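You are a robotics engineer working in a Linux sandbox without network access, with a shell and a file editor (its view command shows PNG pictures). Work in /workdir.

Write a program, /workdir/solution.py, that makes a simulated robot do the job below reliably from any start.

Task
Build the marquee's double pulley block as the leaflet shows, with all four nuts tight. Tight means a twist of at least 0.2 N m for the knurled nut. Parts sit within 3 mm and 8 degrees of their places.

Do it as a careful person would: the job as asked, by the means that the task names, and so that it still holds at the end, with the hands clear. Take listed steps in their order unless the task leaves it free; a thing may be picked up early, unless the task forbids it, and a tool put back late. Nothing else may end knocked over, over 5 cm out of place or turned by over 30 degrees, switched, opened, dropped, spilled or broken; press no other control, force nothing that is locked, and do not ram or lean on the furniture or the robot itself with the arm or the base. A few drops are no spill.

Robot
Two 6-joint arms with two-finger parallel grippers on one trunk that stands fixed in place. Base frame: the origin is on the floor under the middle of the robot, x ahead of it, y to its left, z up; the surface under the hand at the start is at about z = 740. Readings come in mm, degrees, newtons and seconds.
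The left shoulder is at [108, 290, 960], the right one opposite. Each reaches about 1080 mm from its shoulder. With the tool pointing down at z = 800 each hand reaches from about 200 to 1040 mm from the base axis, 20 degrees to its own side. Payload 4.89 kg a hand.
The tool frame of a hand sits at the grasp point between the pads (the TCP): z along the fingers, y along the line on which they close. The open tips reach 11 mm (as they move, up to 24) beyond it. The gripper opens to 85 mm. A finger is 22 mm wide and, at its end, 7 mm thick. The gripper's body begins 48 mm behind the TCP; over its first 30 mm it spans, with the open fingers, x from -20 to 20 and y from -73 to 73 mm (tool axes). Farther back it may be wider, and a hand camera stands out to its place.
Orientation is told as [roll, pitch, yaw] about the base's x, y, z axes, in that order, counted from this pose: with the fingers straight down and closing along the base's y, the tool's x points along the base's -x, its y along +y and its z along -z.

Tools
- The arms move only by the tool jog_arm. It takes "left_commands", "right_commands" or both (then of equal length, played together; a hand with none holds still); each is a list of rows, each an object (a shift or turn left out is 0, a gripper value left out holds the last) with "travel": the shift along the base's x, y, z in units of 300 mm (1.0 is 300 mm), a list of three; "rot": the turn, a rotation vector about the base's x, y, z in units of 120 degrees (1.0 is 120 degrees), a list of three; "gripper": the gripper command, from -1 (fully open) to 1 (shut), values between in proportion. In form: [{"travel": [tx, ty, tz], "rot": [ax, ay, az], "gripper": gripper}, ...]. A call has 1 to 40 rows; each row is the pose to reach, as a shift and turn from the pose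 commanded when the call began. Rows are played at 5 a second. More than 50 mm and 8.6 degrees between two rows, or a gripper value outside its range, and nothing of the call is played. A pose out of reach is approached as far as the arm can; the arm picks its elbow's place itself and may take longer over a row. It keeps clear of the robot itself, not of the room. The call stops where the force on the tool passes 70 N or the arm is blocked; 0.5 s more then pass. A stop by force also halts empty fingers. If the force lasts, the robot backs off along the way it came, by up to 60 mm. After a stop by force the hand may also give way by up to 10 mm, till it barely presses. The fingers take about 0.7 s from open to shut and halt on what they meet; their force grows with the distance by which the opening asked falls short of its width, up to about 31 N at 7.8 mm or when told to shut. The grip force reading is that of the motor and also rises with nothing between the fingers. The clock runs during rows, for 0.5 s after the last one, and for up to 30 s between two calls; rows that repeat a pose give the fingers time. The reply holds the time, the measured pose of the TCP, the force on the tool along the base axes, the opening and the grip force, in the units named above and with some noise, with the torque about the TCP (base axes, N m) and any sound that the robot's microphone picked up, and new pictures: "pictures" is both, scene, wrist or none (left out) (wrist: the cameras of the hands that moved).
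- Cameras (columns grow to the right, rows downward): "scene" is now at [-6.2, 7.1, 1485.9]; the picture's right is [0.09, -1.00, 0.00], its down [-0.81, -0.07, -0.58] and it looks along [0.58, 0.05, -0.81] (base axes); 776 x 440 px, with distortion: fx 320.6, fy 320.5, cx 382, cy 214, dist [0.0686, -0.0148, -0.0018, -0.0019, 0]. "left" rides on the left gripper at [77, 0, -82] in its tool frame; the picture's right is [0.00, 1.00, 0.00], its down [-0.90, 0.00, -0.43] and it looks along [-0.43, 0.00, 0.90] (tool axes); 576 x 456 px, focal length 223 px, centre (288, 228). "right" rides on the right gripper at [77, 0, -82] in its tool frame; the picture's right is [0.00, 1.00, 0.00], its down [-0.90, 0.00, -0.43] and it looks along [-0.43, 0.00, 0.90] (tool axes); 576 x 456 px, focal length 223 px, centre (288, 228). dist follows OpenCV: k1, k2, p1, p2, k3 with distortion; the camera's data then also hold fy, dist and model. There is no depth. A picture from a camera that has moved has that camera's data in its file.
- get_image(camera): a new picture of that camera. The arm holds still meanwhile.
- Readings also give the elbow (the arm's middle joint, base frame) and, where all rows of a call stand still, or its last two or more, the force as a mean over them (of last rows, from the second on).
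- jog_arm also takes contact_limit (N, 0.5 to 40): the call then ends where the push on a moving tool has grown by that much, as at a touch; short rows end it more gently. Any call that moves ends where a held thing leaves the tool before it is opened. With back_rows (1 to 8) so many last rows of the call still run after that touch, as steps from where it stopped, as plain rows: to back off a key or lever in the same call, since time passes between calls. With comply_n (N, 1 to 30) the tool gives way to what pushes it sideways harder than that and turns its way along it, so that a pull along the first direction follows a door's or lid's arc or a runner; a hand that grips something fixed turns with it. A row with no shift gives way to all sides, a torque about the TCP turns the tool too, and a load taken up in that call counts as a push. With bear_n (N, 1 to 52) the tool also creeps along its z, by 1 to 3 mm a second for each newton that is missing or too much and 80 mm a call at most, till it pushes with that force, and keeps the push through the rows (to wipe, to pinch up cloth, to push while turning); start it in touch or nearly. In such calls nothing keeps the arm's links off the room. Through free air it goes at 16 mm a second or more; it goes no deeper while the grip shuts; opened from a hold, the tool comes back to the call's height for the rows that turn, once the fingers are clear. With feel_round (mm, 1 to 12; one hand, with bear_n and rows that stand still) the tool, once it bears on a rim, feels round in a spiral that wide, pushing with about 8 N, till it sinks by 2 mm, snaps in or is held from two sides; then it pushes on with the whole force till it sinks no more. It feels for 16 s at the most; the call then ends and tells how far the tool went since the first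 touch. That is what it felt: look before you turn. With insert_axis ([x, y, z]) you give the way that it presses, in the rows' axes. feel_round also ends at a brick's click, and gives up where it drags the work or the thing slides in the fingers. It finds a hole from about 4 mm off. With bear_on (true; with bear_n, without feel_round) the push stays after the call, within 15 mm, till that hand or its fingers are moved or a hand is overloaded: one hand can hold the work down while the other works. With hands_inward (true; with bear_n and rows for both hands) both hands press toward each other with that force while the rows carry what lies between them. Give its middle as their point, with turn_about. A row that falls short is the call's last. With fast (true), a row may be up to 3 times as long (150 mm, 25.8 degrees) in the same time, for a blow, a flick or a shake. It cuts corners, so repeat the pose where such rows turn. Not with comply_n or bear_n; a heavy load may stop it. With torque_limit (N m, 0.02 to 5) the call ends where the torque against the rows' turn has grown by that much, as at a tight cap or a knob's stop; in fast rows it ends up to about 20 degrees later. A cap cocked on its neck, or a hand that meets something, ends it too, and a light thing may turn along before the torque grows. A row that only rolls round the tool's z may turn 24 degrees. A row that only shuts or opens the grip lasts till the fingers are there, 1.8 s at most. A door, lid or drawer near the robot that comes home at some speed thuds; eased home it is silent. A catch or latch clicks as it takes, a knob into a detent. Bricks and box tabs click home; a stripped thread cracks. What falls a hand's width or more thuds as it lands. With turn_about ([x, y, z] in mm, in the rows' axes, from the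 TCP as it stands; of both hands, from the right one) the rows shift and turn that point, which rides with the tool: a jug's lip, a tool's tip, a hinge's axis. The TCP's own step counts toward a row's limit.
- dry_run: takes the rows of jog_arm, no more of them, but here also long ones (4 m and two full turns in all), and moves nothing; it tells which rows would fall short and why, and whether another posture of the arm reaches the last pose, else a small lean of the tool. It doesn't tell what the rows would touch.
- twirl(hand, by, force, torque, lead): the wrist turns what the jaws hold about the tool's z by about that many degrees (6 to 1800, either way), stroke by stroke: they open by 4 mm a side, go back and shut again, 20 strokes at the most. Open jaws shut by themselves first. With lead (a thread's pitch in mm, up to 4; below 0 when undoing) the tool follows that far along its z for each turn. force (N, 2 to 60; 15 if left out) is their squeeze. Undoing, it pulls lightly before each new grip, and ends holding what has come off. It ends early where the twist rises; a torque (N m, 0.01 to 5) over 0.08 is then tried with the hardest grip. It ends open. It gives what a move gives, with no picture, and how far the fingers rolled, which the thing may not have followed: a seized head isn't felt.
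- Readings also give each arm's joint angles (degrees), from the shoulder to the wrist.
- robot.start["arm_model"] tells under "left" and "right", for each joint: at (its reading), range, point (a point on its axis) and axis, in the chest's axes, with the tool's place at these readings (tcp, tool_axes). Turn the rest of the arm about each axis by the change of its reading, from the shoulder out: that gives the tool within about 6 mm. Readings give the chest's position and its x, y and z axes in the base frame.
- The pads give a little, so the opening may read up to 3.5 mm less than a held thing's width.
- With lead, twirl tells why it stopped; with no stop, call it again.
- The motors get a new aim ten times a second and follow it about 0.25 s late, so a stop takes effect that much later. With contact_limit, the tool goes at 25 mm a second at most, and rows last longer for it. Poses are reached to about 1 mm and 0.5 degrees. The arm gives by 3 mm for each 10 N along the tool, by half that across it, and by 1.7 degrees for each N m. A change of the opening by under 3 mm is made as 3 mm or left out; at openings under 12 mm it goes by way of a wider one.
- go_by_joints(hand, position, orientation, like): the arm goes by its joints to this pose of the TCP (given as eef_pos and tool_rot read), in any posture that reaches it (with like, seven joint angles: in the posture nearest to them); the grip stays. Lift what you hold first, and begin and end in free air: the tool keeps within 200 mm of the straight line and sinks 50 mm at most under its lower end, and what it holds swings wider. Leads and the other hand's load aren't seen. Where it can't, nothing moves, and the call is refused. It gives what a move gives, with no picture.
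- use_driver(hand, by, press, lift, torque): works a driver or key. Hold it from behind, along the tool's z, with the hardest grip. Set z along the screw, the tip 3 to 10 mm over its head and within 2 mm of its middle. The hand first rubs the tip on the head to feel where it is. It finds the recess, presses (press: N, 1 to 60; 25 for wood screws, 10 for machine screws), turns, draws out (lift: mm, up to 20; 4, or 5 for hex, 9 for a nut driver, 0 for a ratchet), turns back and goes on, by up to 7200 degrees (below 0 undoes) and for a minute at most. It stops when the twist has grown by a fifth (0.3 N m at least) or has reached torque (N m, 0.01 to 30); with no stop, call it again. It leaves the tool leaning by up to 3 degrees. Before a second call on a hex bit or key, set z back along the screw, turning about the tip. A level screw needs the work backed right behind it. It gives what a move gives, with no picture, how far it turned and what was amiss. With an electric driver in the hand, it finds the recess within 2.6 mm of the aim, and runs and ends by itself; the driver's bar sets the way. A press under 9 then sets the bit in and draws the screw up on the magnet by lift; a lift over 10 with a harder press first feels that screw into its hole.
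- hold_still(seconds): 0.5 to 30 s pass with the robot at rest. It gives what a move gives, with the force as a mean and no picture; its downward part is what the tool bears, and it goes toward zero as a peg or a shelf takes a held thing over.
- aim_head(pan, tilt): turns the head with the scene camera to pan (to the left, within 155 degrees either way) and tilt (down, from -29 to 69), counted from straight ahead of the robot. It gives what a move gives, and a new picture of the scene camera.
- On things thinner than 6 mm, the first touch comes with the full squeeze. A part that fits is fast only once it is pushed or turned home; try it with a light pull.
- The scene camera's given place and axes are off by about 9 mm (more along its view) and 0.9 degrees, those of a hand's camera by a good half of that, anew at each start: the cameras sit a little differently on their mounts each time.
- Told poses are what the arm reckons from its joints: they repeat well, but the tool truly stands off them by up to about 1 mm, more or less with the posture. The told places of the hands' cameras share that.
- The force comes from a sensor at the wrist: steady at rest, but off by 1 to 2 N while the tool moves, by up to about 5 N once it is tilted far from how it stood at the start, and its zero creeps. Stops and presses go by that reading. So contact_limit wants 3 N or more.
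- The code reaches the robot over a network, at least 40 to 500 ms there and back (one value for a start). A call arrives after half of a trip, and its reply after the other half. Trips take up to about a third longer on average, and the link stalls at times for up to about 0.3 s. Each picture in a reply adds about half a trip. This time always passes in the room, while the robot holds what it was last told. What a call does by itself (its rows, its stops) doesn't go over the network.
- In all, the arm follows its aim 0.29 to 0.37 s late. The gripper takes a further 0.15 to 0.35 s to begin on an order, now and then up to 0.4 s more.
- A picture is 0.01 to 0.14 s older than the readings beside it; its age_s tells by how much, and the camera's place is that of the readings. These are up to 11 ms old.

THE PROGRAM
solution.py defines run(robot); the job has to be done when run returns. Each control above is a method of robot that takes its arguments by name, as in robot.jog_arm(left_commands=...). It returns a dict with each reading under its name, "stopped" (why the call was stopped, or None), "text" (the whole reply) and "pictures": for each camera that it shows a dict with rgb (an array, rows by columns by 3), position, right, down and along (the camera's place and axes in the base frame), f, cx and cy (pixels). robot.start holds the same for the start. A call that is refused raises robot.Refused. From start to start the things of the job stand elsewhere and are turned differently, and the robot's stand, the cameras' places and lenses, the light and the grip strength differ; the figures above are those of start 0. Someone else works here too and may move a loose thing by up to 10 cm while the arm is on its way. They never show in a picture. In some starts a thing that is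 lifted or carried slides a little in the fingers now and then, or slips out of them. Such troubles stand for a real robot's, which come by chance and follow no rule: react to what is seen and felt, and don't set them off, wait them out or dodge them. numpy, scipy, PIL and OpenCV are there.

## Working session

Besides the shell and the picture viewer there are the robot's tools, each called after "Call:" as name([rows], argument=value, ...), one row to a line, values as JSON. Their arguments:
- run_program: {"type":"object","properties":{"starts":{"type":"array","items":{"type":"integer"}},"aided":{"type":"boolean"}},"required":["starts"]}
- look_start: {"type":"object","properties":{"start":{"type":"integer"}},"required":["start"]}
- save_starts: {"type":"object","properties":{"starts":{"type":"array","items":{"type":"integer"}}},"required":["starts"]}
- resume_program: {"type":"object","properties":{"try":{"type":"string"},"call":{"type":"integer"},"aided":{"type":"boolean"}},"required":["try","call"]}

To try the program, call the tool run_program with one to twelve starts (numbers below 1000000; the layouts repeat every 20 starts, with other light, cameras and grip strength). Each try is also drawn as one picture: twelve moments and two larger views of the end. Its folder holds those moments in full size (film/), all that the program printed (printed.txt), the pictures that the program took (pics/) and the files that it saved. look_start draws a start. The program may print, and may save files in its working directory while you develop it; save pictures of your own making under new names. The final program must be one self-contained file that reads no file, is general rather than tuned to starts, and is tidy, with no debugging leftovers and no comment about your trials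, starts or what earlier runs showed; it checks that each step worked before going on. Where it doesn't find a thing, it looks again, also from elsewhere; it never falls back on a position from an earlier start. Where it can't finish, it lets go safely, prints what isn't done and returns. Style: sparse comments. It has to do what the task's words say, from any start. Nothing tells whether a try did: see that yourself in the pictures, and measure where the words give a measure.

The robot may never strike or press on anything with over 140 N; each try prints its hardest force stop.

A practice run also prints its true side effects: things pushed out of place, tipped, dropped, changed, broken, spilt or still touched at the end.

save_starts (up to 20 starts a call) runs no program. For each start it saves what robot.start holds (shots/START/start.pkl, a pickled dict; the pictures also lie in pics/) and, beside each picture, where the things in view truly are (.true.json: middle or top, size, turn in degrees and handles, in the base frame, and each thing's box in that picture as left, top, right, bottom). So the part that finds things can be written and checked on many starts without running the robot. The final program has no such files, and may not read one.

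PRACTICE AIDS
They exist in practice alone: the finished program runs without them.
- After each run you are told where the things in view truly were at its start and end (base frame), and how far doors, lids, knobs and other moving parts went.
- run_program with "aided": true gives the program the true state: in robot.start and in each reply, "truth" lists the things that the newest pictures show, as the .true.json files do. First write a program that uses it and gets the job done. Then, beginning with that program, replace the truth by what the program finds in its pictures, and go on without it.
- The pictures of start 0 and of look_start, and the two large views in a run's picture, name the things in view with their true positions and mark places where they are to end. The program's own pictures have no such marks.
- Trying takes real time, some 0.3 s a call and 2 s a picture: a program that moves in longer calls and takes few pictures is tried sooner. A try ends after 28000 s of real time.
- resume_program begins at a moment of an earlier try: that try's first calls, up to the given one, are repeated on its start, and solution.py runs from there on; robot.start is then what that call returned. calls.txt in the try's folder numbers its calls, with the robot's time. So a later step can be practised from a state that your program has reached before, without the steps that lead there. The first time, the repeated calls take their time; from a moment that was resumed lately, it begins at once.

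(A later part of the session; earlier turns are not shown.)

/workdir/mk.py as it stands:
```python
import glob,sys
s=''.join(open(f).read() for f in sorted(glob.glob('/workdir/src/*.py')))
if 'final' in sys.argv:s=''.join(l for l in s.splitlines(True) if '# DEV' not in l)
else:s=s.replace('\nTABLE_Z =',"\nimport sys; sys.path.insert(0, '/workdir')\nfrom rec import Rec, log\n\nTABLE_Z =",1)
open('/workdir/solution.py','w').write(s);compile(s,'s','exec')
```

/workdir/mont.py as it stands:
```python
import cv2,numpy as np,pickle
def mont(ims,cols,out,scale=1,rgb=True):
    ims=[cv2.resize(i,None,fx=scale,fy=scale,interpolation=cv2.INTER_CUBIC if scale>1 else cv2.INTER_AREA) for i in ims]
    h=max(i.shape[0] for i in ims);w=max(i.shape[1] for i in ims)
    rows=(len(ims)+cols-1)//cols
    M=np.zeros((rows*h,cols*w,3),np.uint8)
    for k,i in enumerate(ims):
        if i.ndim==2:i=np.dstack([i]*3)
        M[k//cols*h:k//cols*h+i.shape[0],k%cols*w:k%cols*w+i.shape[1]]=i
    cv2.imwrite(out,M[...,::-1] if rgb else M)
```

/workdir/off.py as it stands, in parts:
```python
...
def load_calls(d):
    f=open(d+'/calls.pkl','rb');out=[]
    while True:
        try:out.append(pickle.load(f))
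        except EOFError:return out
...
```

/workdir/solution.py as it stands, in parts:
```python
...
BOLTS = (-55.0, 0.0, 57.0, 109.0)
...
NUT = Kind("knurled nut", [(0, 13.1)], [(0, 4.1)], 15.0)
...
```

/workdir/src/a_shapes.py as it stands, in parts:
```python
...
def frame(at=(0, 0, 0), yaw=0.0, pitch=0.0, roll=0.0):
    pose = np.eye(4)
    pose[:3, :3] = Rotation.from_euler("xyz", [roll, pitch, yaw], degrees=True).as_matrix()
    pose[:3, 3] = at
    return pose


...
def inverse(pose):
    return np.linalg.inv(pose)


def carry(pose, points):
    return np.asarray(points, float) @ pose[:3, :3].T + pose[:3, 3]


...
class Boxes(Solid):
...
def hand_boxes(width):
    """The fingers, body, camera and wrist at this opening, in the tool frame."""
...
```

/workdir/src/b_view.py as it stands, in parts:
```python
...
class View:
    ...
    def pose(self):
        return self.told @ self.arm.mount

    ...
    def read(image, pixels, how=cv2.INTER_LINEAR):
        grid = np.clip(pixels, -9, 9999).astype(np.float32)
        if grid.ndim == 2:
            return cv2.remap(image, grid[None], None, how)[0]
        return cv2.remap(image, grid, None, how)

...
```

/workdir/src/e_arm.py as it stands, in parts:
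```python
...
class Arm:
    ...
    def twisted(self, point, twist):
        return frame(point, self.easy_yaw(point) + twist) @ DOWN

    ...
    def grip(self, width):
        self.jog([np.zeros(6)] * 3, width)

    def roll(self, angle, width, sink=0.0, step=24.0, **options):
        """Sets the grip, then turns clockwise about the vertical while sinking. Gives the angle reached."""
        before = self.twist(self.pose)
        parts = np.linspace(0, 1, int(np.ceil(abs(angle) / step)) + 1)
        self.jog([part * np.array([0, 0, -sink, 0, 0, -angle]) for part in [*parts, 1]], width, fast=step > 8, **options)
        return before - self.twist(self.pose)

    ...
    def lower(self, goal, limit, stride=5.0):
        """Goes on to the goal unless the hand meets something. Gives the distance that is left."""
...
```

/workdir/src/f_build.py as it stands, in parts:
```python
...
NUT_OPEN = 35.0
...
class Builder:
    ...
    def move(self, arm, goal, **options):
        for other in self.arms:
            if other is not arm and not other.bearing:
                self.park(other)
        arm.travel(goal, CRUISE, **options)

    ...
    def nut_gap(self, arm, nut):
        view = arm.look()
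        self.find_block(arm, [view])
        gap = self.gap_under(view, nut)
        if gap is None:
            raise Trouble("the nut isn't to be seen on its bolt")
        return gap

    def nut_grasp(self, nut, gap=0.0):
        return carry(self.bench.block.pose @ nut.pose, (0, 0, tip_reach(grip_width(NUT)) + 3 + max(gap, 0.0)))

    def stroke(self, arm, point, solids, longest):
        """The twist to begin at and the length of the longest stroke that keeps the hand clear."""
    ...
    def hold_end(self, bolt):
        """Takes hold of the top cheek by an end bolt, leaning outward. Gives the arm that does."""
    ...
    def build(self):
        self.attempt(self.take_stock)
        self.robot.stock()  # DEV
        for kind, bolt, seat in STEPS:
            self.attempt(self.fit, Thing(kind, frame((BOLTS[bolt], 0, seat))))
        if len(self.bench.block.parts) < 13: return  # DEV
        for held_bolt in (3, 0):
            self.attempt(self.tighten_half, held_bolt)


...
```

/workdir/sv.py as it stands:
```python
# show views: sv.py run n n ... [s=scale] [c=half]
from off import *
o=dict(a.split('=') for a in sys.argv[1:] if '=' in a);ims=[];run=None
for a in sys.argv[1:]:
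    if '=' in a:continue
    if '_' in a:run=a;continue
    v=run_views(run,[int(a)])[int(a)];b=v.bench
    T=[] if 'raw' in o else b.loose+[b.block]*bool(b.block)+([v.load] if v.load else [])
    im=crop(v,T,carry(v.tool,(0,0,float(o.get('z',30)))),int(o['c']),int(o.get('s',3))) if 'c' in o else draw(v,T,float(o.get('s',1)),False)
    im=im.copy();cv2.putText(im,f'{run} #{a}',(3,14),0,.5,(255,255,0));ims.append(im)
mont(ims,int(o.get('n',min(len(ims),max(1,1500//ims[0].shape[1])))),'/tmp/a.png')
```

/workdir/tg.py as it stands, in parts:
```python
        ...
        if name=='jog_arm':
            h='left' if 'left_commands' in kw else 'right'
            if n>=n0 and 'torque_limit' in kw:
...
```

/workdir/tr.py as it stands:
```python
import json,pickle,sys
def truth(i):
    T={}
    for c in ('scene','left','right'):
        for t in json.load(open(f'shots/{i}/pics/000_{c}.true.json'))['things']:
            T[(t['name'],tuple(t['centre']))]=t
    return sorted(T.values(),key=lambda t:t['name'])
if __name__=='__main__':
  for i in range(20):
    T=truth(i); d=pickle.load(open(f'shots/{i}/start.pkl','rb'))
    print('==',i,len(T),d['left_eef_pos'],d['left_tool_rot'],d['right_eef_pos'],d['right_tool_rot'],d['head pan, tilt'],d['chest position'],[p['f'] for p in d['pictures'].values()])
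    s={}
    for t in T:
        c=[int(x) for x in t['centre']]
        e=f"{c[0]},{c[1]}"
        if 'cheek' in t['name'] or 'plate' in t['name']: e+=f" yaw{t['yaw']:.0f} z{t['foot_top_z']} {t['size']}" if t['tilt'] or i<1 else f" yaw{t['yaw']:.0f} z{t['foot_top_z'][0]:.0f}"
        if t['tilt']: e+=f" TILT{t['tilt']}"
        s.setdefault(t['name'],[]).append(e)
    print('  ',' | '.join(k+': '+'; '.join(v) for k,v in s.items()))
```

```bash
cd /workdir; sed -i 's/^sed "/sed "s\/ (.bolted.*\/\/; s\/ (.knurled.*\/\/; /' lg; ./lg 012_35 465 545 130 | grep -v "^ #.*0,0,-0 ->" | head -90
```

```text
 #465 910s/1611 l 13 9.6,202.6,-1.5 -> 553.3,240.7,868.8 0.1,0.3,147 F 0.02,-0.15,-1.26 M 0.02,-0.09,-0.03 w 26.0 21 
 #466 912s/1612 l 3 -0.1,-0,-17.1 -> 553.2,240.7,851.5 0.1,0.3,147 F 0.18,-0.01,-1.23 M 0.01,-0.05,-0.01 w 26.0 21 
 #467 pic left
held [ -0.45 0.1 -26.46 -0.27 -0.1 50.1 ] + [-0.05 -0.12 0. -0. 0. 0. ] q 0.84 0.75
block [653.5 197.71 740.03] 157.1 q 0.71 0.53
 #468 913s/1615 l 4 -0.4,-0.1,-5.5 -> 552.3,240.8,846.5 0.1,0.3,147 F 0.23,0.19,-1.13 M -0.05,0,0 w 26.0 21 
 #469 916s/1624 l 7 0.1,-0.1,-6.1 -> 553,240.3,839.6 0.1,0.4,147 F 1.19,-1.13,-0.55 M -0.06,-0.11,-0.01 w 26.0 21 
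PROBE knurled nut 77.0 [0. 0.] 0.58 [ 0.24 -0.01 0.27 0.08 0.14 -0. ]
 #470 917s/1632 l 3 -0.1,0,-4.4 -> 552.9,240.5,835.9 0.1,0.2,147 F 0.3,-0.16,-0.64 M -0.04,-0.08,-0.03 w 26.0 21 STOP 3 : CONTACT 
SEAT knurled nut 0.47
 #471 918s/1637 l 3 0,0,0 -> 552.9,240.5,835.9 0.1,0.2,147 F -0.54,0.09,-0.16 M 0,-0.12,-0.01 w 35.2 0 
 #472 pic left
block [653.56 197.24 739.59] 156.66 q 0.59 0.59
block [649.87 198.11 738.89] -25.52 q 0.2 0.6
block [554.99 255.5 739.76] 140.21 q 0.15 0.82
block [691.15 164.8 739.83] 148.2 q 0.24 0.41
 #473 925s/1644 l 23 115.8,-32.2,104.4 -> 668.7,208.2,940.2 0,0.1,-0.1 F -0.54,0.08,-0.92 M 0,-0.15,-0.04 w 85.2 0 
 #474 pic left
block [653.18 198.09 740.05] 157.0 q 0.84 1.0
TROUBLE the block isn't where it was
===== knurled nut [109. 0. 61.4]
 #475 927s/1647 l 6 -115.8,32.5,-70.1 -> 552.7,240.7,870.6 -0.1,0,-5 F 0.09,0.07,-0.63 M 0.1,0.02,-0.02 w 85.2 0 
 #476 pic left
block [652.53 198.19 740.81] 157.01 q 0.86 1.0
GAP [-0. 0. 7.67 -0. -0. -0. ] 0.93 1.0
 #477 929s/1650 l 3 0,0,0 -> 552.7,240.6,870.5 -0.1,0,-5 F 0.81,-0.49,-0.55 M 0.13,0.04,-0.02 w 35.6 0 
 #478 pic left
block [652.88 198.27 740.33] 157.13 q 0.81 0.57
GAP [-0. 0. 7.57 -0. 0. 0. ] 0.98 1.0
stroke ((39.9), (150)) 29
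 #480 935s/1654 l 9 -0.4,-0,-34.2 -> 552.8,240.4,835.8 0.1,-0.1,144.6 F 0.18,0.06,-0.37 M -0.02,-0.04,-0.01 w 35.6 0 
 #481 939s/1672 l 15 0,0,-1 -> 552.4,240.2,834.7 0,-0.2,-145.4 F -0.1,0.3,-0.7 M -0.03,-0.04,-0.02 w 26.0 6 
 #483 948s/1701 l 15 0,0,-1 -> 552.6,240.4,834.2 0,0.1,-145.2 F -0.2,0.1,-0.7 M -0.01,-0.12,-0.01 w 25.6 3 
 #485 956s/1724 l 15 0,0,-1 -> 552.2,240.5,833.2 -0.2,-0.2,-145.3 F -0.3,0.2,-0.6 M 0.02,-0.08,-0.02 w 25.6 4 
 #487 964s/1748 l 15 0,0,-1 -> 552.3,240.5,832.1 -0.1,-0.1,-145.5 F -0.2,-0.3,-0.6 M 0.04,-0.07,-0.02 w 25.6 4 
 #489 972s/1773 l 15 0,0,-1 -> 552.5,240.5,831.2 -0.2,-0.2,-145.4 F 0.2,-0.1,-0.8 M 0.01,0,-0.01 w 26.0 4 
 #491 981s/1807 l 15 0,0,-1 -> 552.6,240.4,830.5 -0.1,-0.1,-145.5 F 0.2,-0.1,-0.9 M 0.01,-0.05,-0.06 w 26.0 6 
 #493 990s/1844 l 15 0,0,-1 -> 552.5,240.5,829.1 -0.1,0,-145.3 F -0.2,-0.2,-0.6 M 0.02,-0.06,-0.05 w 26.0 6 
 #495 996s/1865 l 7 0,0,-0.4 -> 552.5,240.5,828.8 0.1,0,43.4 F 0.4,0.2,-1.1 M -0.02,0.01,-0.04 w 26.0 6 
 #496 998s/1871 l 3 0,0,0 -> 552.5,240.5,828.8 0.1,0,43.4 F 0.39,0.21,-1.24 M 0.01,0.01,-0.01 w 35.6 0 
 #497 pic left
block [652.7 198.02 740.74] 156.98 q 0.79 0.7
GAP [ 0. 0. -0.38 -0. 0. 0. ] 0.75 1.0
 #498 1000s/1874 l 4 0,0,41.2 -> 552.5,240.3,870 0.1,0,43.4 F -0.22,-0.05,-1.36 M -0.01,-0.03,-0.02 w 35.6 0 
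 #499 pic left
block [652.69 198.04 740.64] 157.01 q 0.81 0.93
GAP [-0. 0. -0.51 -0. -0. -0. ] 0.93 1.0
===== tighten 3
 #500 1003s/1879 l 12 92.8,-39.3,-6.8 -> 645.2,201.4,863 0,0.2,-22.9 F 0.24,0.01,-0.59 M -0.01,0.02,-0.02 w 78.0 0 
 #501 pic left
block [652.75 198.15 740.27] 156.89 q 0.78 1.0
 #502 1005s/1882 l 3 0.1,0.1,-30.3 -> 645.4,201.2,832.5 0,0.2,-22.9 F 0.93,-0.04,-0.63 M -0.04,0.06,-0.02 w 78.0 0 
 #503 1007s/1884 l 8 -0,0,-29.9 -> 645.5,201.3,802.8 -0.2,-0.2,-23.3 F 0.4,-0.15,-0.32 M -0.01,-0.02,-0.01 w 78.0 0 
 #504 1009s/1895 l 3 0,0,0 -> 645.5,201.2,802.9 -0.4,-0.2,-23.3 F 0.26,-0.37,-0.34 M 0.04,-0.02,-0.05 w 61.6 21 
 #505 1012s/1936 l 13 -5.4,-81.3,21.7 -> 640.1,120.6,825.1 -0.2,-0.1,-90 F 0.08,0.11,-9.62 M 0.05,-0.03,0 w 61.6 21 
 #506 1015s/1957 l 10 0,0,-23.7 -> 639.7,119.9,804 -0.2,-0.2,-90.2 F -0.1,-0.4,-8.3 M 0.11,-0.08,-0.05 w 61.6 20 STOP 9 : CONTACT 
 #507 1016s/1967 l 4 0.1,0,-3.2 -> 639.9,120,803.9 -0.3,-0.1,-90.1 F -1.23,0.31,-2.45 M 0,-0.06,-0.04 w 61.6 21 STOP 4 : CONTACT 
 #508 1018s/1975 l 3 0,0,0 -> 639.9,120,803.9 -0.3,-0.1,-90.1 F -0.27,-0.06,-1.93 M 0.01,-0.06,-0.01 w 78.8 0 
 #509 1020s/1977 l 5 0,0,66.1 -> 639.9,120.3,870.4 -0.3,-0.1,-90.1 F -0.32,0.18,-1.05 M -0.03,-0.01,-0.04 w 78.8 0 
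 #510 pic left
block [640.26 111.8 739.7 ] 90.29 q 0.79 1.0
 #511 1025s/1982 l 22 -0.3,97.2,-0.1 -> 639.8,217,869.9 -6.8,27.1,63.3 F 0.1,-0.6,-0.7 M -0.04,-0.04,-0.02 w 51.6 0 
 #512 1027s/1984 l 7 -0.1,15,-15.9 -> 639.5,232.3,854 0.1,45,90.4 F 0.13,-0.67,-0.77 M -0.13,-0.03,0 w 51.6 0 
 #513 pic left
block [640.41 112.7 740.06] 89.98 q 0.87 1.0
 #514 1029s/1986 l 3 0.9,0.9,-19.6 -> 640.8,233.5,834.5 0,45,89.8 F 0.61,-0.99,-0.82 M -0.03,0,-0.06 w 51.6 0 
 #515 1032s/1988 l 9 -0.1,-0.1,-30 -> 640.5,233.3,804.1 0,45,89.8 F -0.11,-0.81,-0.96 M -0.14,-0.07,0.01 w 51.6 0 
 #516 1033s/1998 l 3 0,0,0 -> 640.5,233.3,804.1 0.1,45,89.9 F -0.17,-0.63,-0.92 M -0.13,-0.06,0.02 w 34.8 12 
stroke ((8.43684196819395), (150)) 23
 #517 1039s/2042 r 22 220.4,580,-137.4 -> 620.6,60.3,882.2 0.1,-0.1,167.6 F -0.4,0.1,-0.7 M -0.01,-0.06,0 w 34.8 0 
 #518 1040s/2054 r 5 20,52.7,-33.9 -> 640.2,112.8,848.7 0.1,-0.1,-177.1 F 0.32,0.3,-0.8 M 0.01,0.03,0 w 34.8 0 
 #519 pic right
block [639.81 112.27 739.66] 89.92 q 0.83 0.96
GAP [-0. -0. -0.1 0. -0. -0. ] 0.9 1.0
 #520 1043s/2077 r 7 -0.5,-0.6,-20.4 -> 640.1,112.7,828.1 0.1,-0.1,-177.1 F -0.1,0.05,-0.59 M 0.03,0.03,0.01 w 34.8 0 
TROUBLE a nut doesn't get tight
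 #533 1106s/2365 r 4 0,0,41.7 -> 639.5,113.2,869.6 0.2,-0.1,114.6 F 0.14,-0.08,-0.92 M 0.03,0.08,0.02 w 34.8 0 
 #534 1111s/2368 r 19 -239.6,-633,150.1 -> 399.4,-519.8,1019.8 -0.1,0.3,-0.1 F -0.09,-0.6,-0.65 M -0.02,0.13,0 w 34.8 0 
 #535 1112s/2369 l 3 0,0,0 -> 640.6,233.3,804.1 0.1,44.9,90.1 F -0.37,-0.51,-1.32 M -0.16,-0.09,0.04 w 44.5 0 
 #536 1114s/2370 l 5 0,0,65.8 -> 640.2,233.2,870.2 0.1,44.9,90 F -0.21,-0.67,-0.99 M -0.18,-0.06,0 w 44.5 0 
===== tighten 3
 #537 1116s/2371 l 4 -0.4,-0.6,-15.8 -> 640.1,232.1,854.7 0.1,44.9,90.1 F 0.02,-0.07,-0.62 M -0.13,-0.04,0.01 w 51.2 0 
 #538 pic left
block [643.27 112.3 739.64] 89.91 q 0.09 1.0
block [751.36 120.79 739.87] -152.66 q 0.85 1.0
TROUBLE the block isn't where it was
 #539 1118s/2373 l 3 0,0,15.7 -> 640.1,232.6,870.1 0,44.9,90 F -0.21,-0.56,-0.87 M -0.14,-0.05,-0.01 w 51.2 0 
===== tighten 3
 #540 1121s/2375 l 13 104.2,-115.4,-7.6 -> 744.2,117.6,862.2 0.1,-0.1,27.4 F -0.44,0.17,-0.37 M -0.01,-0.15,-0.03 w 78.4 0 
 #541 pic left
```

```bash
cd /workdir; python - <<'E'
from off import *
for run in ['012_35','012_26','012_28','012_33','012_21','012_24','011_30','011_37','008_20','008_23']:
    C=load_calls('runs/'+run.replace('_','_start'));o={'left':[],'right':[]}
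    for n,name,kw,r in C:
        if name=='jog_arm':
            h='left' if 'left_commands' in kw else 'right'
            if kw[h+'_commands'][0].get('gripper',0)==1:o[h].append(f"{r[h+'_grip_width']:.0f}:{r[h+'_gripper_force']:.0f}")
    print(run,'L',' '.join(o['left'][:24:2]),'R',' '.join(o['right'][:24:2]))
E
./lg 012_35 521 532 150;./lg 012_26 434 442 150
```

```text
012_35 L 16:20 56:20 20:21 55:21 20:21 20:21 20:21 62:22 26:21 26:21 62:21 26:20 R 62:21 26:21 0:17 0:16 26:20 26:21 0:16 0:17 0:17 23:20 0:17 0:17
012_26 L 16:29 56:29 20:29 26:29 26:29 26:29 26:29 R 16:29 39:29 62:28 62:29 26:29 62:29 26:28 26:29 26:29 26:29
012_28 L 16:28 56:29 20:29 20:29 20:29 20:29 20:29 20:30 56:28 20:28 20:28 26:28 R 20:29 54:29 26:29 26:29 26:28
012_33 L 16:30 56:30 20:30 56:30 20:30 62:30 26:30 26:29 26:29 26:30 26:30 26:30 R 62:30 26:30 26:30 26:30
012_21 L 16:45 20:45 20:44 56:44 62:44 26:44 26:45 26:44 R 16:45 62:44 20:45 26:44 26:45 26:45
012_24 L 16:44 16:44 R 62:43
011_30 L 16:34 56:33 0:25 20:34 R 62:33
011_37 L 16:27 0:22 R 62:27
008_20 L 16:40 40:39 20:40 40:40 62:39 26:40 R 16:40 20:40
008_23 L 16:41 56:41 20:41 56:41 R 62:41
 #521 1051s/2166 r 22 0,0,-0 -> 640.1,110.2,826.5 -0.1,0,-47 F -1.4,-5.6,-0.3 M -0.15,0.04,0.16 w 25.6 21 
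 #522 1054s/2199 r 12 0,0,-0 -> 640.2,112.5,828.2 0.2,-0.1,-177.3 F -0.2,-0.1,-1 M 0.01,-0.01,0.02 w 35.6 0 
 #523 1064s/2285 r 22 0,0,-0 -> 641.3,107.2,826.5 -0.4,-0.7,-47.4 F 0.8,-14.2,-0.7 M -0.27,-0.05,0.13 w 18.9 21 
 #524 1067s/2301 r 12 0,0,-0 -> 639.6,112.8,828.2 0.1,0.1,114.6 F -1.6,2.2,-1.1 M -0.01,0.04,-0.06 w 34.8 0 STOP 9 : the held thing left the tool 
 #525 1073s/2314 r 22 0,0,-0 -> 639.6,112.6,828.1 0,-0.2,-115.7 F 0.2,0,-0.8 M 0,0.06,0 w 0.0 17 
 #526 1077s/2330 r 12 0,0,-0 -> 639.5,113.2,828 0.3,-0.2,114.7 F -2.8,0.5,-0.7 M 0,0.05,-0.05 w 35.6 1 
 #527 1082s/2339 r 22 0,0,-0 -> 639.5,113,828.3 0.1,0,-115.4 F 0.2,0.3,-1 M -0.05,0.05,0.01 w 0.0 17 
 #528 1086s/2348 r 12 0,0,-0 -> 639.2,112.9,828.1 0,0,114.8 F -0.9,0.8,-0.6 M 0,0.1,0 w 35.2 0 
 #529 1092s/2354 r 22 0,0,-0 -> 639.5,112.8,828.2 0,0,-115.5 F -0.1,-0.2,-0.5 M 0.02,0.01,0.01 w 0.0 16 
 #530 1095s/2359 r 12 0,0,-0 -> 639.8,112.9,828.2 0.2,-0.2,114.6 F 0.3,0.4,-1.1 M -0.03,0.06,0.03 w 34.8 0 
 #531 1101s/2363 r 22 0,0,-0 -> 639.7,113.1,828.5 0.1,0.1,-115.5 F 0.2,0.1,-1 M -0.03,0.04,0.02 w 0.0 17 
 #532 1105s/2364 r 12 0,0,-0 -> 639.7,113,828.6 0.2,-0.1,114.7 F 0.4,0,-0.8 M 0,0.06,-0.01 w 34.8 0 
TROUBLE a nut doesn't get tight
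 #434 1077s/2215 r 7 0.1,0.3,-21.3 -> 528.9,-48.8,828.8 -0.2,-0.1,175.4 F 0.91,0.36,-0.03 M -0.03,0.11,0.04 w 35.4 0 
 #435 1085s/2282 r 21 0,0,-0 -> 529,-49,828.7 -0.1,0,-44.1 F 0.3,-0.3,0.1 M -0.03,0.12,0.12 w 25.5 30 
 #436 1088s/2301 r 12 0,0,-0 -> 529.1,-48.6,828.7 0.1,0,175.6 F 0.9,0.4,0.2 M -0.05,0.11,0.04 w 34.7 0 
 #437 1096s/2347 r 21 0,0,-0 -> 528.5,-49.2,828.5 -0.3,0.1,-44.6 F -0.4,-4.4,-0.2 M -0.06,0.12,0.16 w 25.8 28 
 #438 1100s/2369 r 12 0,0,-0 -> 529.4,-48.1,828.7 0,-0.1,175.4 F 0.7,0.3,-0.1 M -0.01,0.11,0.02 w 35.7 0 
 #439 1102s/2380 r 21 0,0,-0 -> 529.2,-49,828.8 0.1,-0.1,169.5 F 1.1,1.2,-0.2 M -0.04,0.12,-0.03 w 25.5 29 STOP 4 : the torque grew by the amount aske
 #440 1104s/2391 r 3 0,0,-0 -> 529.1,-48.9,828.8 0.1,-0.1,176 F 0.7,0.4,0 M -0.05,0.1,0.01 w 34.7 0 
 #441 1107s/2405 r 8 0,0,-0 -> 529.1,-48.9,828.9 0,-0.1,171.2 F 0.4,0.1,-0.1 M 0,0.07,-0.09 w 25.5 29 STOP 4 : the torque grew by the amount asked 
 #442 1109s/2416 r 3 0,0,0 -> 529.1,-48.9,828.9 0,-0.1,171.5 F 0.78,0.11,-0.19 M 0.01,0.11,0.02 w 34.7 0 
```

```bash
cd /workdir; python - <<'E'
from off import *
C=load_calls('runs/012_start35')
for n,name,kw,r in C:
    if n in(519,521):print(n,[t for t in r.get('truth',[]) if t['name'].startswith('knur')][:1], list(r))
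    if n==521:print(r['text'][:900])
E
```

```text
519 [{'name': 'knurled nut', 'centre': [640.0, 57.0, 809.0], 'size': [26.0, 26.0, 15.0], 'yaw': -142.0, 'tilt': 0, 'foot_top_z': [802.0, 817.0]}] ['stopped', 'text', 'taken', 'truth', 'state']
521 [{'name': 'knurled nut', 'centre': [635.0, 58.0, 809.0], 'size': [26.0, 26.0, 15.0], 'yaw': -144.0, 'tilt': 0, 'foot_top_z': [802.0, 817.0]}] ['stopped', 'text', 'time', 'left_eef_pos', 'left_tool_rot', 'left_contact_force', 'left_moment', 'left_grip_width', 'left_gripper_force', 'left_joint angles', 'left_elbow', 'right_eef_pos', 'right_tool_rot', 'right_contact_force', 'right_moment', 'right_grip_width', 'right_gripper_force', 'right_joint angles', 'right_elbow', "right joints allow a turn about the tool's z of", 'chest position', 'chest axes', 'head pan, tilt', 'truth']
time: 1050.6
left_eef_pos: [640.6, 235.1, 804.4]
left_tool_rot: [0.0, 44.8, 89.8]
left_contact_force: [0.4, 4.4, -0.9]
left_moment: [-0.08, -0.1, -0.06]
left_grip_width: 34.8
left_gripper_force: 12.3
left_joint angles: [-11.9, 33.8, 0.0, 110.0, 132.0, 46.4, 73.1]
left_elbow: [293.0, 462.0, 1313.0]
right_eef_pos: [640.1, 110.2, 826.5]
right_tool_rot: [-0.1, 0.0, -47.0]
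right_contact_force: [-1.4, -5.6, -0.3]
right_moment: [-0.15, 0.04, 0.16]
right_grip_width: 25.6
right_gripper_force: 21.0
right_joint angles: [32.6, 49.1, 0.0, 66.5, 115.6, 90.0, 79.7]
right_elbow: [327.0, -241.0, 1238.0]
right joints allow a turn about the tool's z of: [90.0, -250.0]
chest position: [0.2, -0.0, 960.0]
chest axes: [[1.0, 0.0, -0.0001], [0.0, 1.0, 0.0], [0.0001, 0.0, 1.0]]
head pan, tilt: [-3.1, 52.8]
```

```bash
cd /workdir; cat > exp.py <<'E'
# dev experiment: torque against true nut angle
b=builder;R=b.robot;L,Rr=b.arms
last={}
def note_wrap(arm):
    old=arm.note
    def note(r):
        last['r']=r;return old(r)
    arm.note=note
for a in b.arms:note_wrap(a)
def nut_yaw(k):
    T=last['r']['truth'];B=[t for t in T if t['name'].startswith(('bolted','drilled'))][0];M=inverse(frame(B['centre'],B['yaw']))
    for t in T:
        if t['name'].startswith('knur') and np.argmin(abs(np.array(BOLTS)-26-carry(M,t['centre'])[0]))==k:return t['yaw']-B['yaw'],B['yaw'],B['centre'][:2]
    return np.nan,B['yaw'],B['centre'][:2]
tot={}
def rep(arm,k,tag):
    y,by,c=nut_yaw(k);p,t=tot.get(k,(y,0));t+=(p-y+40)%360-40;tot[k]=(y,t)
    log('X',tag,'nut',t,'Mz',arm.moment[2],'F',arm.force,'w',arm.width,'blk',by,c,'!' if arm.stopped else '')
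def goto(arm,k,holder):
    nut=[p for p in b.bench.block.parts if p.kind is NUT and p.pose[0,3]==BOLTS[k]][0]
    solids=b.bench.solids(but=b.bench.block)+[Boxes(holder.pose,hand_boxes(holder.width))]
    first,length=b.stroke(arm,b.nut_grasp(nut),solids,180)
    b.move(arm,arm.twisted(b.nut_grasp(nut,20),first),width=NUT_OPEN);b.nut_gap(arm,nut)
    arm.lower(arm.twisted(b.nut_grasp(nut),first),6)
    ms=[]
    for _ in range(3):arm.note(R.hold_still(seconds=0.5));ms.append(arm.moment[2])
    log('X zero',ms);rep(arm,k,'open')
    return nut,first
exec(open('/workdir/exp2.py').read())
E
cat > exp2.py <<'E'
holder=b.hold_end(3);holder.grip(0)
nut,first=goto(Rr,1,holder)
Rr.grip(0);rep(Rr,1,'grip')
for s in range(2):
    for i in range(14):
        Rr.roll(10,0,step=5);rep(Rr,1,f'{s}.{i}')
    Rr.roll(-140,NUT_OPEN);rep(Rr,1,'open')
for s in range(3):
    Rr.grip(0);Rr.roll(72,0,step=24);rep(Rr,1,'fast');Rr.roll(-72,NUT_OPEN)
for s in range(2):
    r=Rr.note(R.twirl(hand='right',by=120,force=60,torque=0.4));rep(Rr,1,'twirl')
raise SystemExit
E
echo '{"try":"012_start35","call":510,"do":"exec(open(\"/workdir/exp.py\").read())"}' > cfg.json
sed -i 's/^raise SystemExit/b.bench.block.parts.pop()/' exp2.py; sed -i 's/if len(self.bench.block.parts) < 13: return/if len(self.bench.block.parts) < 16: return/' src/f_build.py; python mk.py
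```

```text
(no output)
```

Call:
resume_program(try="012_start35", call=510, aided=true)

```text
start 35: the program ran to its end; ended at 1152 s after 60 calls; force stops 0; side effects: none; picture: runs/013_start35/film.png
truly, at the start (base frame, mm): bolted cheek middle [628.0, 204.0, 779.0], turned 159.0 degrees; axle sleeve middle [479.0, 217.0, 758.0], turned -179.0 degrees; axle sleeve middle [462.0, 328.0, 758.0], turned 130.0 degrees; large sheave middle [751.0, 377.0, 748.0], turned 145.0 degrees; small sheave middle [532.0, 357.0, 748.0], turned -67.0 degrees; spacer middle [513.0, -74.0, 748.0], turned 154.0 degrees; spacer middle [667.0, 91.0, 748.0], turned -84.0 degrees; large sheave middle [427.0, 239.0, 748.0], turned -178.0 degrees; small sheave middle [527.0, 75.0, 748.0], turned -6.0 degrees; spacer middle [486.0, -26.0, 748.0], turned -177.0 degrees; spacer middle [557.0, -208.0, 749.0], turned 9.0 degrees; eye plate middle [714.0, -246.0, 758.0], turned -107.0 degrees; drilled cheek middle [549.0, -181.0, 759.0], turned -178.0 degrees; knurled nut middle [690.0, -19.0, 747.0], turned -116.0 degrees; knurled nut middle [526.0, -327.0, 747.0], turned -162.0 degrees; knurled nut middle [451.0, 134.0, 747.0], turned 88.0 degrees
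truly, at the end (base frame, mm): bolted cheek middle [635.0, 136.0, 779.0], turned 86.0 degrees; large sheave middle [634.0, 110.0, 760.0], turned 52.0 degrees; large sheave middle [634.0, 110.0, 781.0], turned 108.0 degrees; eye plate middle [634.0, 116.0, 771.0], turned 86.0 degrees; drilled cheek middle [635.0, 136.0, 796.0], turned 86.0 degrees; knurled nut middle [630.0, 55.0, 809.0], turned -146.0 degrees; knurled nut middle [641.0, 219.0, 809.0], turned -3.0 degrees; knurled nut middle [634.0, 110.0, 809.0], turned -94.0 degrees; knurled nut middle [637.0, 167.0, 809.0], turned -4.0 degrees
```

```bash
cd /workdir; r=$(ls -d runs/* | tail -1); echo $r; grep "^X\| twi " $r/log.txt | sed 's/np.float64//g; s/  */ /g' | cut -c1-330
```

```text
runs/013_start35
X zero [(0.0), (0.01), (0.01)]
X open nut 0.0 Mz 0.01 F [-0.11 0.3 -0.41] w 35.6 blk 90.0 [640.0, 138.0] 
X grip nut 0.0 Mz 0.02 F [-0.62 -0.56 -0.22] w 25.6 blk 90.0 [641.0, 138.0] 
X 0.0 nut 9.0 Mz 0.04 F [ 0.5 0.1 -0.5] w 25.6 blk 90.0 [641.0, 138.0] 
X 0.1 nut 19.0 Mz 0.04 F [-0.1 0.5 -0.3] w 25.6 blk 90.0 [641.0, 138.0] 
X 0.2 nut 29.0 Mz 0.02 F [ 0.6 0.2 -0.3] w 25.6 blk 90.0 [641.0, 138.0] 
X 0.3 nut 39.0 Mz 0.02 F [ 0.7 0. -0.5] w 25.6 blk 90.0 [641.0, 138.0] 
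X 0.4 nut 50.0 Mz 0.02 F [ 1. -0.1 -0.1] w 25.6 blk 90.0 [641.0, 138.0] 
X 0.5 nut 60.0 Mz 0.03 F [ 0.7 -0.2 -0.4] w 25.6 blk 90.0 [641.0, 138.0] 
X 0.6 nut 69.0 Mz 0.03 F [ 0.4 -0.2 -0.7] w 25.6 blk 90.0 [641.0, 138.0] 
X 0.7 nut 79.0 Mz 0.04 F [ 1. -0.6 -0.8] w 25.6 blk 90.0 [640.0, 138.0] 
X 0.8 nut 89.0 Mz 0.03 F [ 0.5 -0.6 -1. ] w 25.6 blk 90.0 [640.0, 138.0] 
X 0.9 nut 99.0 Mz 0.04 F [ 0.7 0.1 -0.8] w 25.6 blk 90.0 [640.0, 138.0] 
X 0.10 nut 109.0 Mz 0.05 F [ 0.7 -0.4 -0.4] w 25.6 blk 90.0 [640.0, 138.0] 
X 0.11 nut 120.0 Mz 0.07 F [ 0.1 -0.1 -0.2] w 25.6 blk 90.0 [640.0, 138.0] 
X 0.12 nut 129.0 Mz 0.1 F [ 0.7 0.2 -0.6] w 25.6 blk 90.0 [640.0, 138.0] 
X 0.13 nut 139.0 Mz 0.15 F [ 0. -2.9 -0.9] w 25.6 blk 90.0 [640.0, 138.0] 
X open nut 139.0 Mz 0.0 F [ 0. -0.1 -0.7] w 35.6 blk 90.0 [640.0, 138.0] 
X 1.0 nut 148.0 Mz 0.15 F [ 0.4 -0.1 -0.2] w 26.0 blk 90.0 [640.0, 138.0] 
X 1.1 nut 151.0 Mz 0.18 F [-0.6 -3. -0.6] w 25.6 blk 90.0 [640.0, 138.0] 
X 1.2 nut 158.0 Mz 0.19 F [-0.4 -3.1 -0.4] w 25.6 blk 90.0 [640.0, 138.0] 
X 1.3 nut 167.0 Mz 0.11 F [-0.4 -2.7 -2.3] w 25.6 blk 90.0 [640.0, 138.0] 
X 1.4 nut 174.0 Mz 0.24 F [-0.4 -1.1 -3. ] w 25.6 blk 89.0 [640.0, 138.0] 
X 1.5 nut 178.0 Mz 0.17 F [-0.3 -0.6 -4.2] w 26.0 blk 89.0 [640.0, 138.0] 
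X 1.6 nut 179.0 Mz 0.12 F [ 0. 0.4 -3.4] w 25.6 blk 89.0 [640.0, 137.0] 
X 1.7 nut 180.0 Mz 0.18 F [-0.3 2.9 -4.2] w 25.6 blk 89.0 [639.0, 137.0] 
X 1.8 nut 180.0 Mz 0.15 F [ 0.1 0.6 -3.6] w 26.0 blk 89.0 [639.0, 137.0] 
X 1.9 nut 181.0 Mz 0.19 F [ 0.5 -0.1 -3.7] w 25.6 blk 89.0 [639.0, 137.0] 
X 1.10 nut 181.0 Mz 0.14 F [ 0.4 0.1 -3.7] w 26.0 blk 88.0 [639.0, 137.0] 
X 1.11 nut 182.0 Mz 0.08 F [ 1. -0.8 -3.6] w 25.6 blk 88.0 [638.0, 137.0] 
X 1.12 nut 184.0 Mz 0.24 F [-0.1 -2.1 -3. ] w 25.6 blk 88.0 [638.0, 137.0] 
X 1.13 nut 183.0 Mz 0.15 F [ 1.5 -3.3 -3.1] w 26.0 blk 87.0 [637.0, 138.0] 
X open nut 183.0 Mz 0.02 F [ 0.2 0. -0.9] w 35.6 blk 87.0 [637.0, 138.0] 
X fast nut 183.0 Mz 0.12 F [-2.1 0.6 -0.8] w 25.6 blk 88.0 [639.0, 137.0] 
X fast nut 183.0 Mz 0.1 F [-0.7 -0.3 -0.7] w 25.6 blk 89.0 [639.0, 137.0] 
X fast nut 183.0 Mz 0.06 F [ 0.4 -0.2 -2.7] w 25.6 blk 89.0 [640.0, 137.0] 
 #564 1128s/673 twi r {'by': 120, 'forc': 60, 'torq': 0.4} -> 636.5,110.4,827.8 0.3,-0.1,13 F 0.45,0.02,-1.53 M 0,0.06,0.02 w 38.7 0 ['fingers rolled: 120.0', 'strokes: 2']
X twirl nut 183.0 Mz 0.02 F [ 0.45 0.02 -1.53] w 38.7 blk 87.0 [637.0, 136.0] 
 #565 1138s/748 twi r {'by': 120, 'forc': 60, 'torq': 0.4} -> 635,107.7,828.3 -0.4,0.1,-107.1 F -0.17,-0.13,-2.59 M -0.01,0.03,0 w 39.6 0 ['fingers rolled: 120.0', 'strokes: 2']
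X twirl nut 183.0 Mz 0.0 F [-0.17 -0.13 -2.59] w 39.6 blk 86.0 [635.0, 136.0] 
```

```bash
cd /workdir; ./lg 012_28 100 185 | grep "^held\|^found\|^GAP\|PROBE\|pic\|SEAT" | tr '\n' '|' | sed 's/ pic [a-z]*|/ /g' | tr '|' '\n' | cut -c1-130; python sv.py 012_28 106 109 131 134 012_21 111 114 012_35 274 277 c=32 s=5 z=12 n=4
```

```text
 #101 found spacer [544.86 283.77 739.83 -0. 0. -0. ] 0.95 1.0
 #103 found spacer [544.56 283.71 739.83 -0. 0. 0. ] 0.97 1.0
 #106 held [ -0.45 0.05 -27.07 0.1 -0.2 -0. ] + [ 0.3 0.16 -0. 0. 0. 0. ] q 0.82 0.73
 #109 held [ -0.14 0.22 -27.07 0.1 -0.2 -0. ] + [ 1.22 0.47 -0. 0. 0. 0. ] q 0.84 0.75
 #113  #120 GAP [-0. -0. 1.79 0. -0. 0. ] 0.39 0.82
GAP [-0. -0.01 37.21 -0. 0. 0. ] 0.47 0.88
 #122 GAP [-0. -0. 6.11 0. -0. -0. ] 0.4 0.8
GAP [-0. -0. 7.38 0. -0. 0. ] 0.42 0.8
 #124 GAP [ 0. -0. 2.12 0. -0. -0. ] 0.58 0.8
GAP [ 0. -0.01 36.03 -0. 0. 0. ] 0.38 0.87
 #126 found spacer [410.12 98.42 739.83 0. 0. -0. ] 0.95 1.0
 #128 found spacer [410.21 98.03 739.83 -0. 0. -0. ] 0.98 1.0
 #131 held [ -0.39 -0.3 -26.67 -0. 0. 29.9 ] + [ 0.18 0.25 -0. 0. 0. -0. ] q 1.0 0.73
 #134 held [ -0.36 0. -26.67 -0. 0. 29.9 ] + [ 1.34 0.03 -0. 0. 0. 0. ] q 0.75 0.73
 #138  #145 GAP [-0. -0. 2.77 0. 0. 0. ] 0.53 0.82
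GAP [-0. -0. 16.07 0. 0. -0. ] 0.43 0.82
 #147 GAP [-0. -0. 6.55 0. 0. 0. ] 0.42 0.8
GAP [-0.01 -0. 34.5 -0. -0. -0. ] 0.44 0.8
 #149 GAP [-0. -0. 2.63 0. -0. -0. ] 0.58 0.8
GAP [-0.01 -0.01 35.79 -0. 0. -0. ] 0.5 0.87
 #151 found spacer [496.87 383.76 739.83 -0. 0. 0. ] 0.98 1.0
 #153 found spacer [496.46 383.64 739.83 0. 0. -0. ] 0.9 1.0
 #156 held [ -0.72 -0.29 -26.77 -0.12 0.08 -20.2 ] + [ 0.04 0.43 -0. -0. 0. -0. ] q 0.82 0.73
 #159 held [ -0.53 0.1 -26.77 -0.12 0.08 -20.2 ] + [ 0.64 0.83 -0. -0. 0. 0. ] q 0.8 0.75
 #163  #171 GAP [-0. -0. 2.87 0. -0. 0. ] 0.47 0.82
GAP [-0.01 -0.01 35.79 0. 0. -0. ] 0.47 0.88
 #173 GAP [-0. -0. 6.76 0. -0. -0. ] 0.42 0.8
GAP [-0.01 -0. 35.48 0. -0. -0. ] 0.35 0.87
 #175 GAP [-0. -0. 2.42 0. -0. -0. ] 0.62 0.8
 #177 GAP [-0. -0. 2.36 0. -0. -0. ] 0.56 0.8
GAP [-0. -0.01 34.29 -0. 0. 0. ] 0.44 0.8
 #179 GAP [-0. -0. 5.87 -0. -0. 0. ] 0.4 0.8
GAP [-0. -0. 6.81 0. -0. 0. ] 0.4 0.8
 #181 GAP [-0. -0. 1.98 0. -0. -0. ] 0.56 0.8
GAP [-0. -0. 35. -0. -0. -0.] 0.42 0.8
 #183 GAP [-0. -0. 2.14 0. 0. -0. ] 0.58 0.8
GAP [-0. -0.01 35.44 -0. -0. -0. ] 0.42 0.8
 #185 GAP [-0. -0. 2.94 0. -0. -0. ] 0.38 0.8
GAP [-0.01 -0. 45.19 -0. 0. -0. ] 0.39 0.9Traceback (most recent call last):
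  File "/workdir/sv.py", line 7, in <module>
    v=run_views(run,[int(a)])[int(a)];b=v.bench
      ~~~~~~~~~~~~~~~~~~~~~~~^^^^^^^^
KeyError: 274
```

View /tmp/a.png

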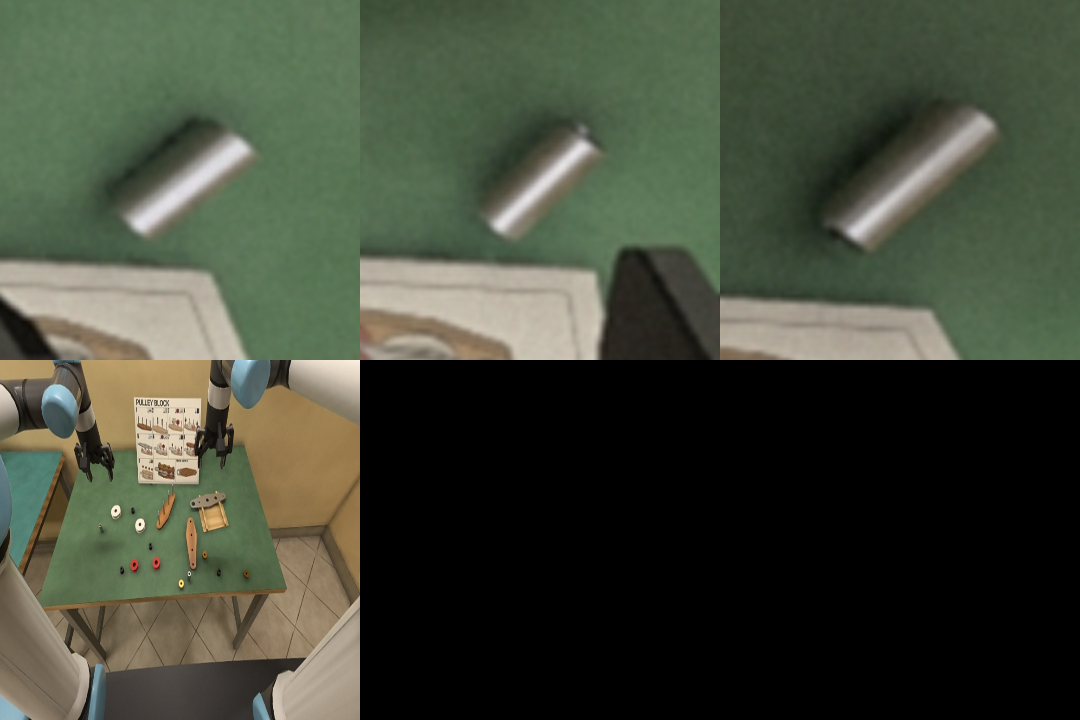

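```bash
cd /workdir; python sv.py 012_28 106 109 131 134 500 503 012_21 111 114 c=32 s=5 z=12 n=4 2>&1 | tail -1; for s in 28 21 35; do echo == $s; grep "^held\|^=====" runs/012_start$s/log.txt | sed 's/held.* + \[//; s/\] q/ q/' | awk '/=====/{printf "\n%s:",$2;next}{printf " (%s,%s q%s)",$1,$2,$(NF-1)}' | tr '\n' ';' | cut -c1-1500; echo; done
```

```text
== 28
;axle: (0.45,0.14 q0.84) (-0.27,-0.25 q0.71);axle: (0.3,0.66 q0.77) (-0.37,-0.19 q0.95);large: (-0.61,-0.2 q0.88) (-0.08,0.1 q0.9);small: (-0.13,0.33 q0.98) (-0.52,-0.48 q0.92);spacer: (0.3,0.16 q0.82) (1.22,0.47 q0.84);spacer: (0.18,0.25 q1.0) (1.34,0.03 q0.75);spacer: (0.04,0.43 q0.82) (0.64,0.83 q0.8);spacer:;spacer: (0.15,-0.14 q0.73) (0.88,0.67 q0.82);spacer: (-0.18,0.25 q0.79) (0.84,0.51 q0.65);spacer: (-0.88,0.05 q0.84) (0.57,-1.24 q0.95);spacer: (0.12,-0.26 q0.82) (-0.07,-0.61 q1.0);eye: (-0.25,0.03 q0.9) (-0.16,-0.02 q0.77);large: (0.2,0.59 q0.96) (0.21,-0.03 q0.81);small: (-0.13,-0.13 q0.94) (-0.1,-0.07 q0.75);spacer: (0.27,0.51 q0.45) (1.,0.24 q0.8);spacer: (0.09,0.3 q0.95) (0.99,-0.03 q0.73);spacer: (0.04,0.11 q0.86) (-0.46,-0.42 q1.0);drilled: (-0.,-0.07 q0.89) (-0.37,0.09 q0.88);knurled: (0.34,0.26 q0.84) (0.16,0.14 q0.8);knurled: (-0.18,0.21 q0.96) (-0.05,0.03 q0.85);knurled: (-0.17,-0.1 q0.83) (0.64,-1.16 q0.7);knurled: (-0.03,0.51 q0.65) (1.,0.29 q0.72);knurled: (-0.13,0.81 q0.57) (1.23,-0.04 q0.74);knurled: (0.52,0.79 q0.52) (1.17,0.1 q0.72);knurled: (0.2,0.43 q0.5) (0.76,0.19 q0.74);knurled: (-0.05,-0.01 q0.98) (0.1,-0.15 q0.85);knurled:;tighten:;tighten:

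== 21
;axle: (0.37,-0.18 q0.88) (-0.,0.08 q0.91);axle: (0.29,0.61 q0.88) (0.28,-0.34 q0.98);large: (-0.02,0.13 q0.8) (-0.33,0.15 q0.79);small: (-0.03,0.25 q1.0) (-0.31,-0.13 q0.94);spacer: (-0.1,0.33 q0.79) (0.84,-0.86 q0.73);spacer: (-0.27,0.62 q0.72) (0.82,-0.33 q0.67);spacer: (0.65,0.11 q0.73) (0.06,0.26 q0.7);eye: (0.02,-0.19 q0.94) (-0.09,0.07 q0.82);large: (0.72,0.39 q0.78) (-0.53,0.15 q0.76);small: (-0.34,0.1 q0.96) (-0.07,-0.21 q0.96);spacer: (0.24,-0.26 q0.8) (0.66,-0.53 q0.64);spacer: (-0.32,-0.23 q0.77) (0.54,0.08 q0.73);drilled: (-0.04,-0.06 q0.95) (0.08,-0.13 q0.9);knurled: (0.22,-0.12 q0.98) (0.19,-0.14 q0.8);knurled: (-0.05,0.16 q0.87) (0.01,0.14 q0.76);knurled: (0.22,-0.52 q0.8) (-0.28,0.58 q0.73);knurled:;knurled: (-0.28,0.35 q0.89) (0.22,-0.05 q0.87);tighten:;tighten:

== 35
;axle: (0.35,0.26 q0.69) (0.02,-0.13 q0.67);axle: (0.29,0.17 q0.6) (-0.28,0.07 q0.69);large: (-0.22,-0.39 q0.96) (-0.18,0.14 q0.88);small: (-0.15,-0.13 q0.85) (-0.16,0.09 q0.85);spacer: (-0.33,0.44 q0.89) (0.12,-0.05 q0.89);spacer: (0.39,-0.02 q0.95) (-0.24,-0.55 q0.68);eye: (0.04,0.66 q0.91) (-0.42,-0.33 q0.85);large: (-0.03,0.94 q0.88) (-0.23,0.09 q0.88);small: (0.09,-0.04 q0.92) (-0.25,0.16 q0.88);spacer: (0.35,-0.16 q0.98);spacer: (0.84,-0.08 q0.98) (-0.02,0.01 q0.87);spacer: (-0.57,-0.44 q0.9) (-0.08,0.3 q0.95) (2.2,-2.34 q0.59);spacer: (0.15,0.1 q0.91) (-0.15,-0.29 q0.73);drilled: (0.06,0.16 q0.86) (-0.14,0.02 q0.85);knurled: (-0.13,0.33 q0.76) (-0.15,-0.21 q0.8);knurled: (0.29,0.13 q0.93) (-0.18,0.14 q0.8);knurled:;knurled: (-0.05,0.2 q0.93) (-0.14,-0.14 q0.82);knurled:;knurled: (0.42,0.73 q0.96) (-0.05,-0.12 q0.84);knurled:;tighten:;tighten:;tighten:;tighten:;tighten:;tighten:;tighten:;tighten:;tighten:;tighten:;tighten:
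```

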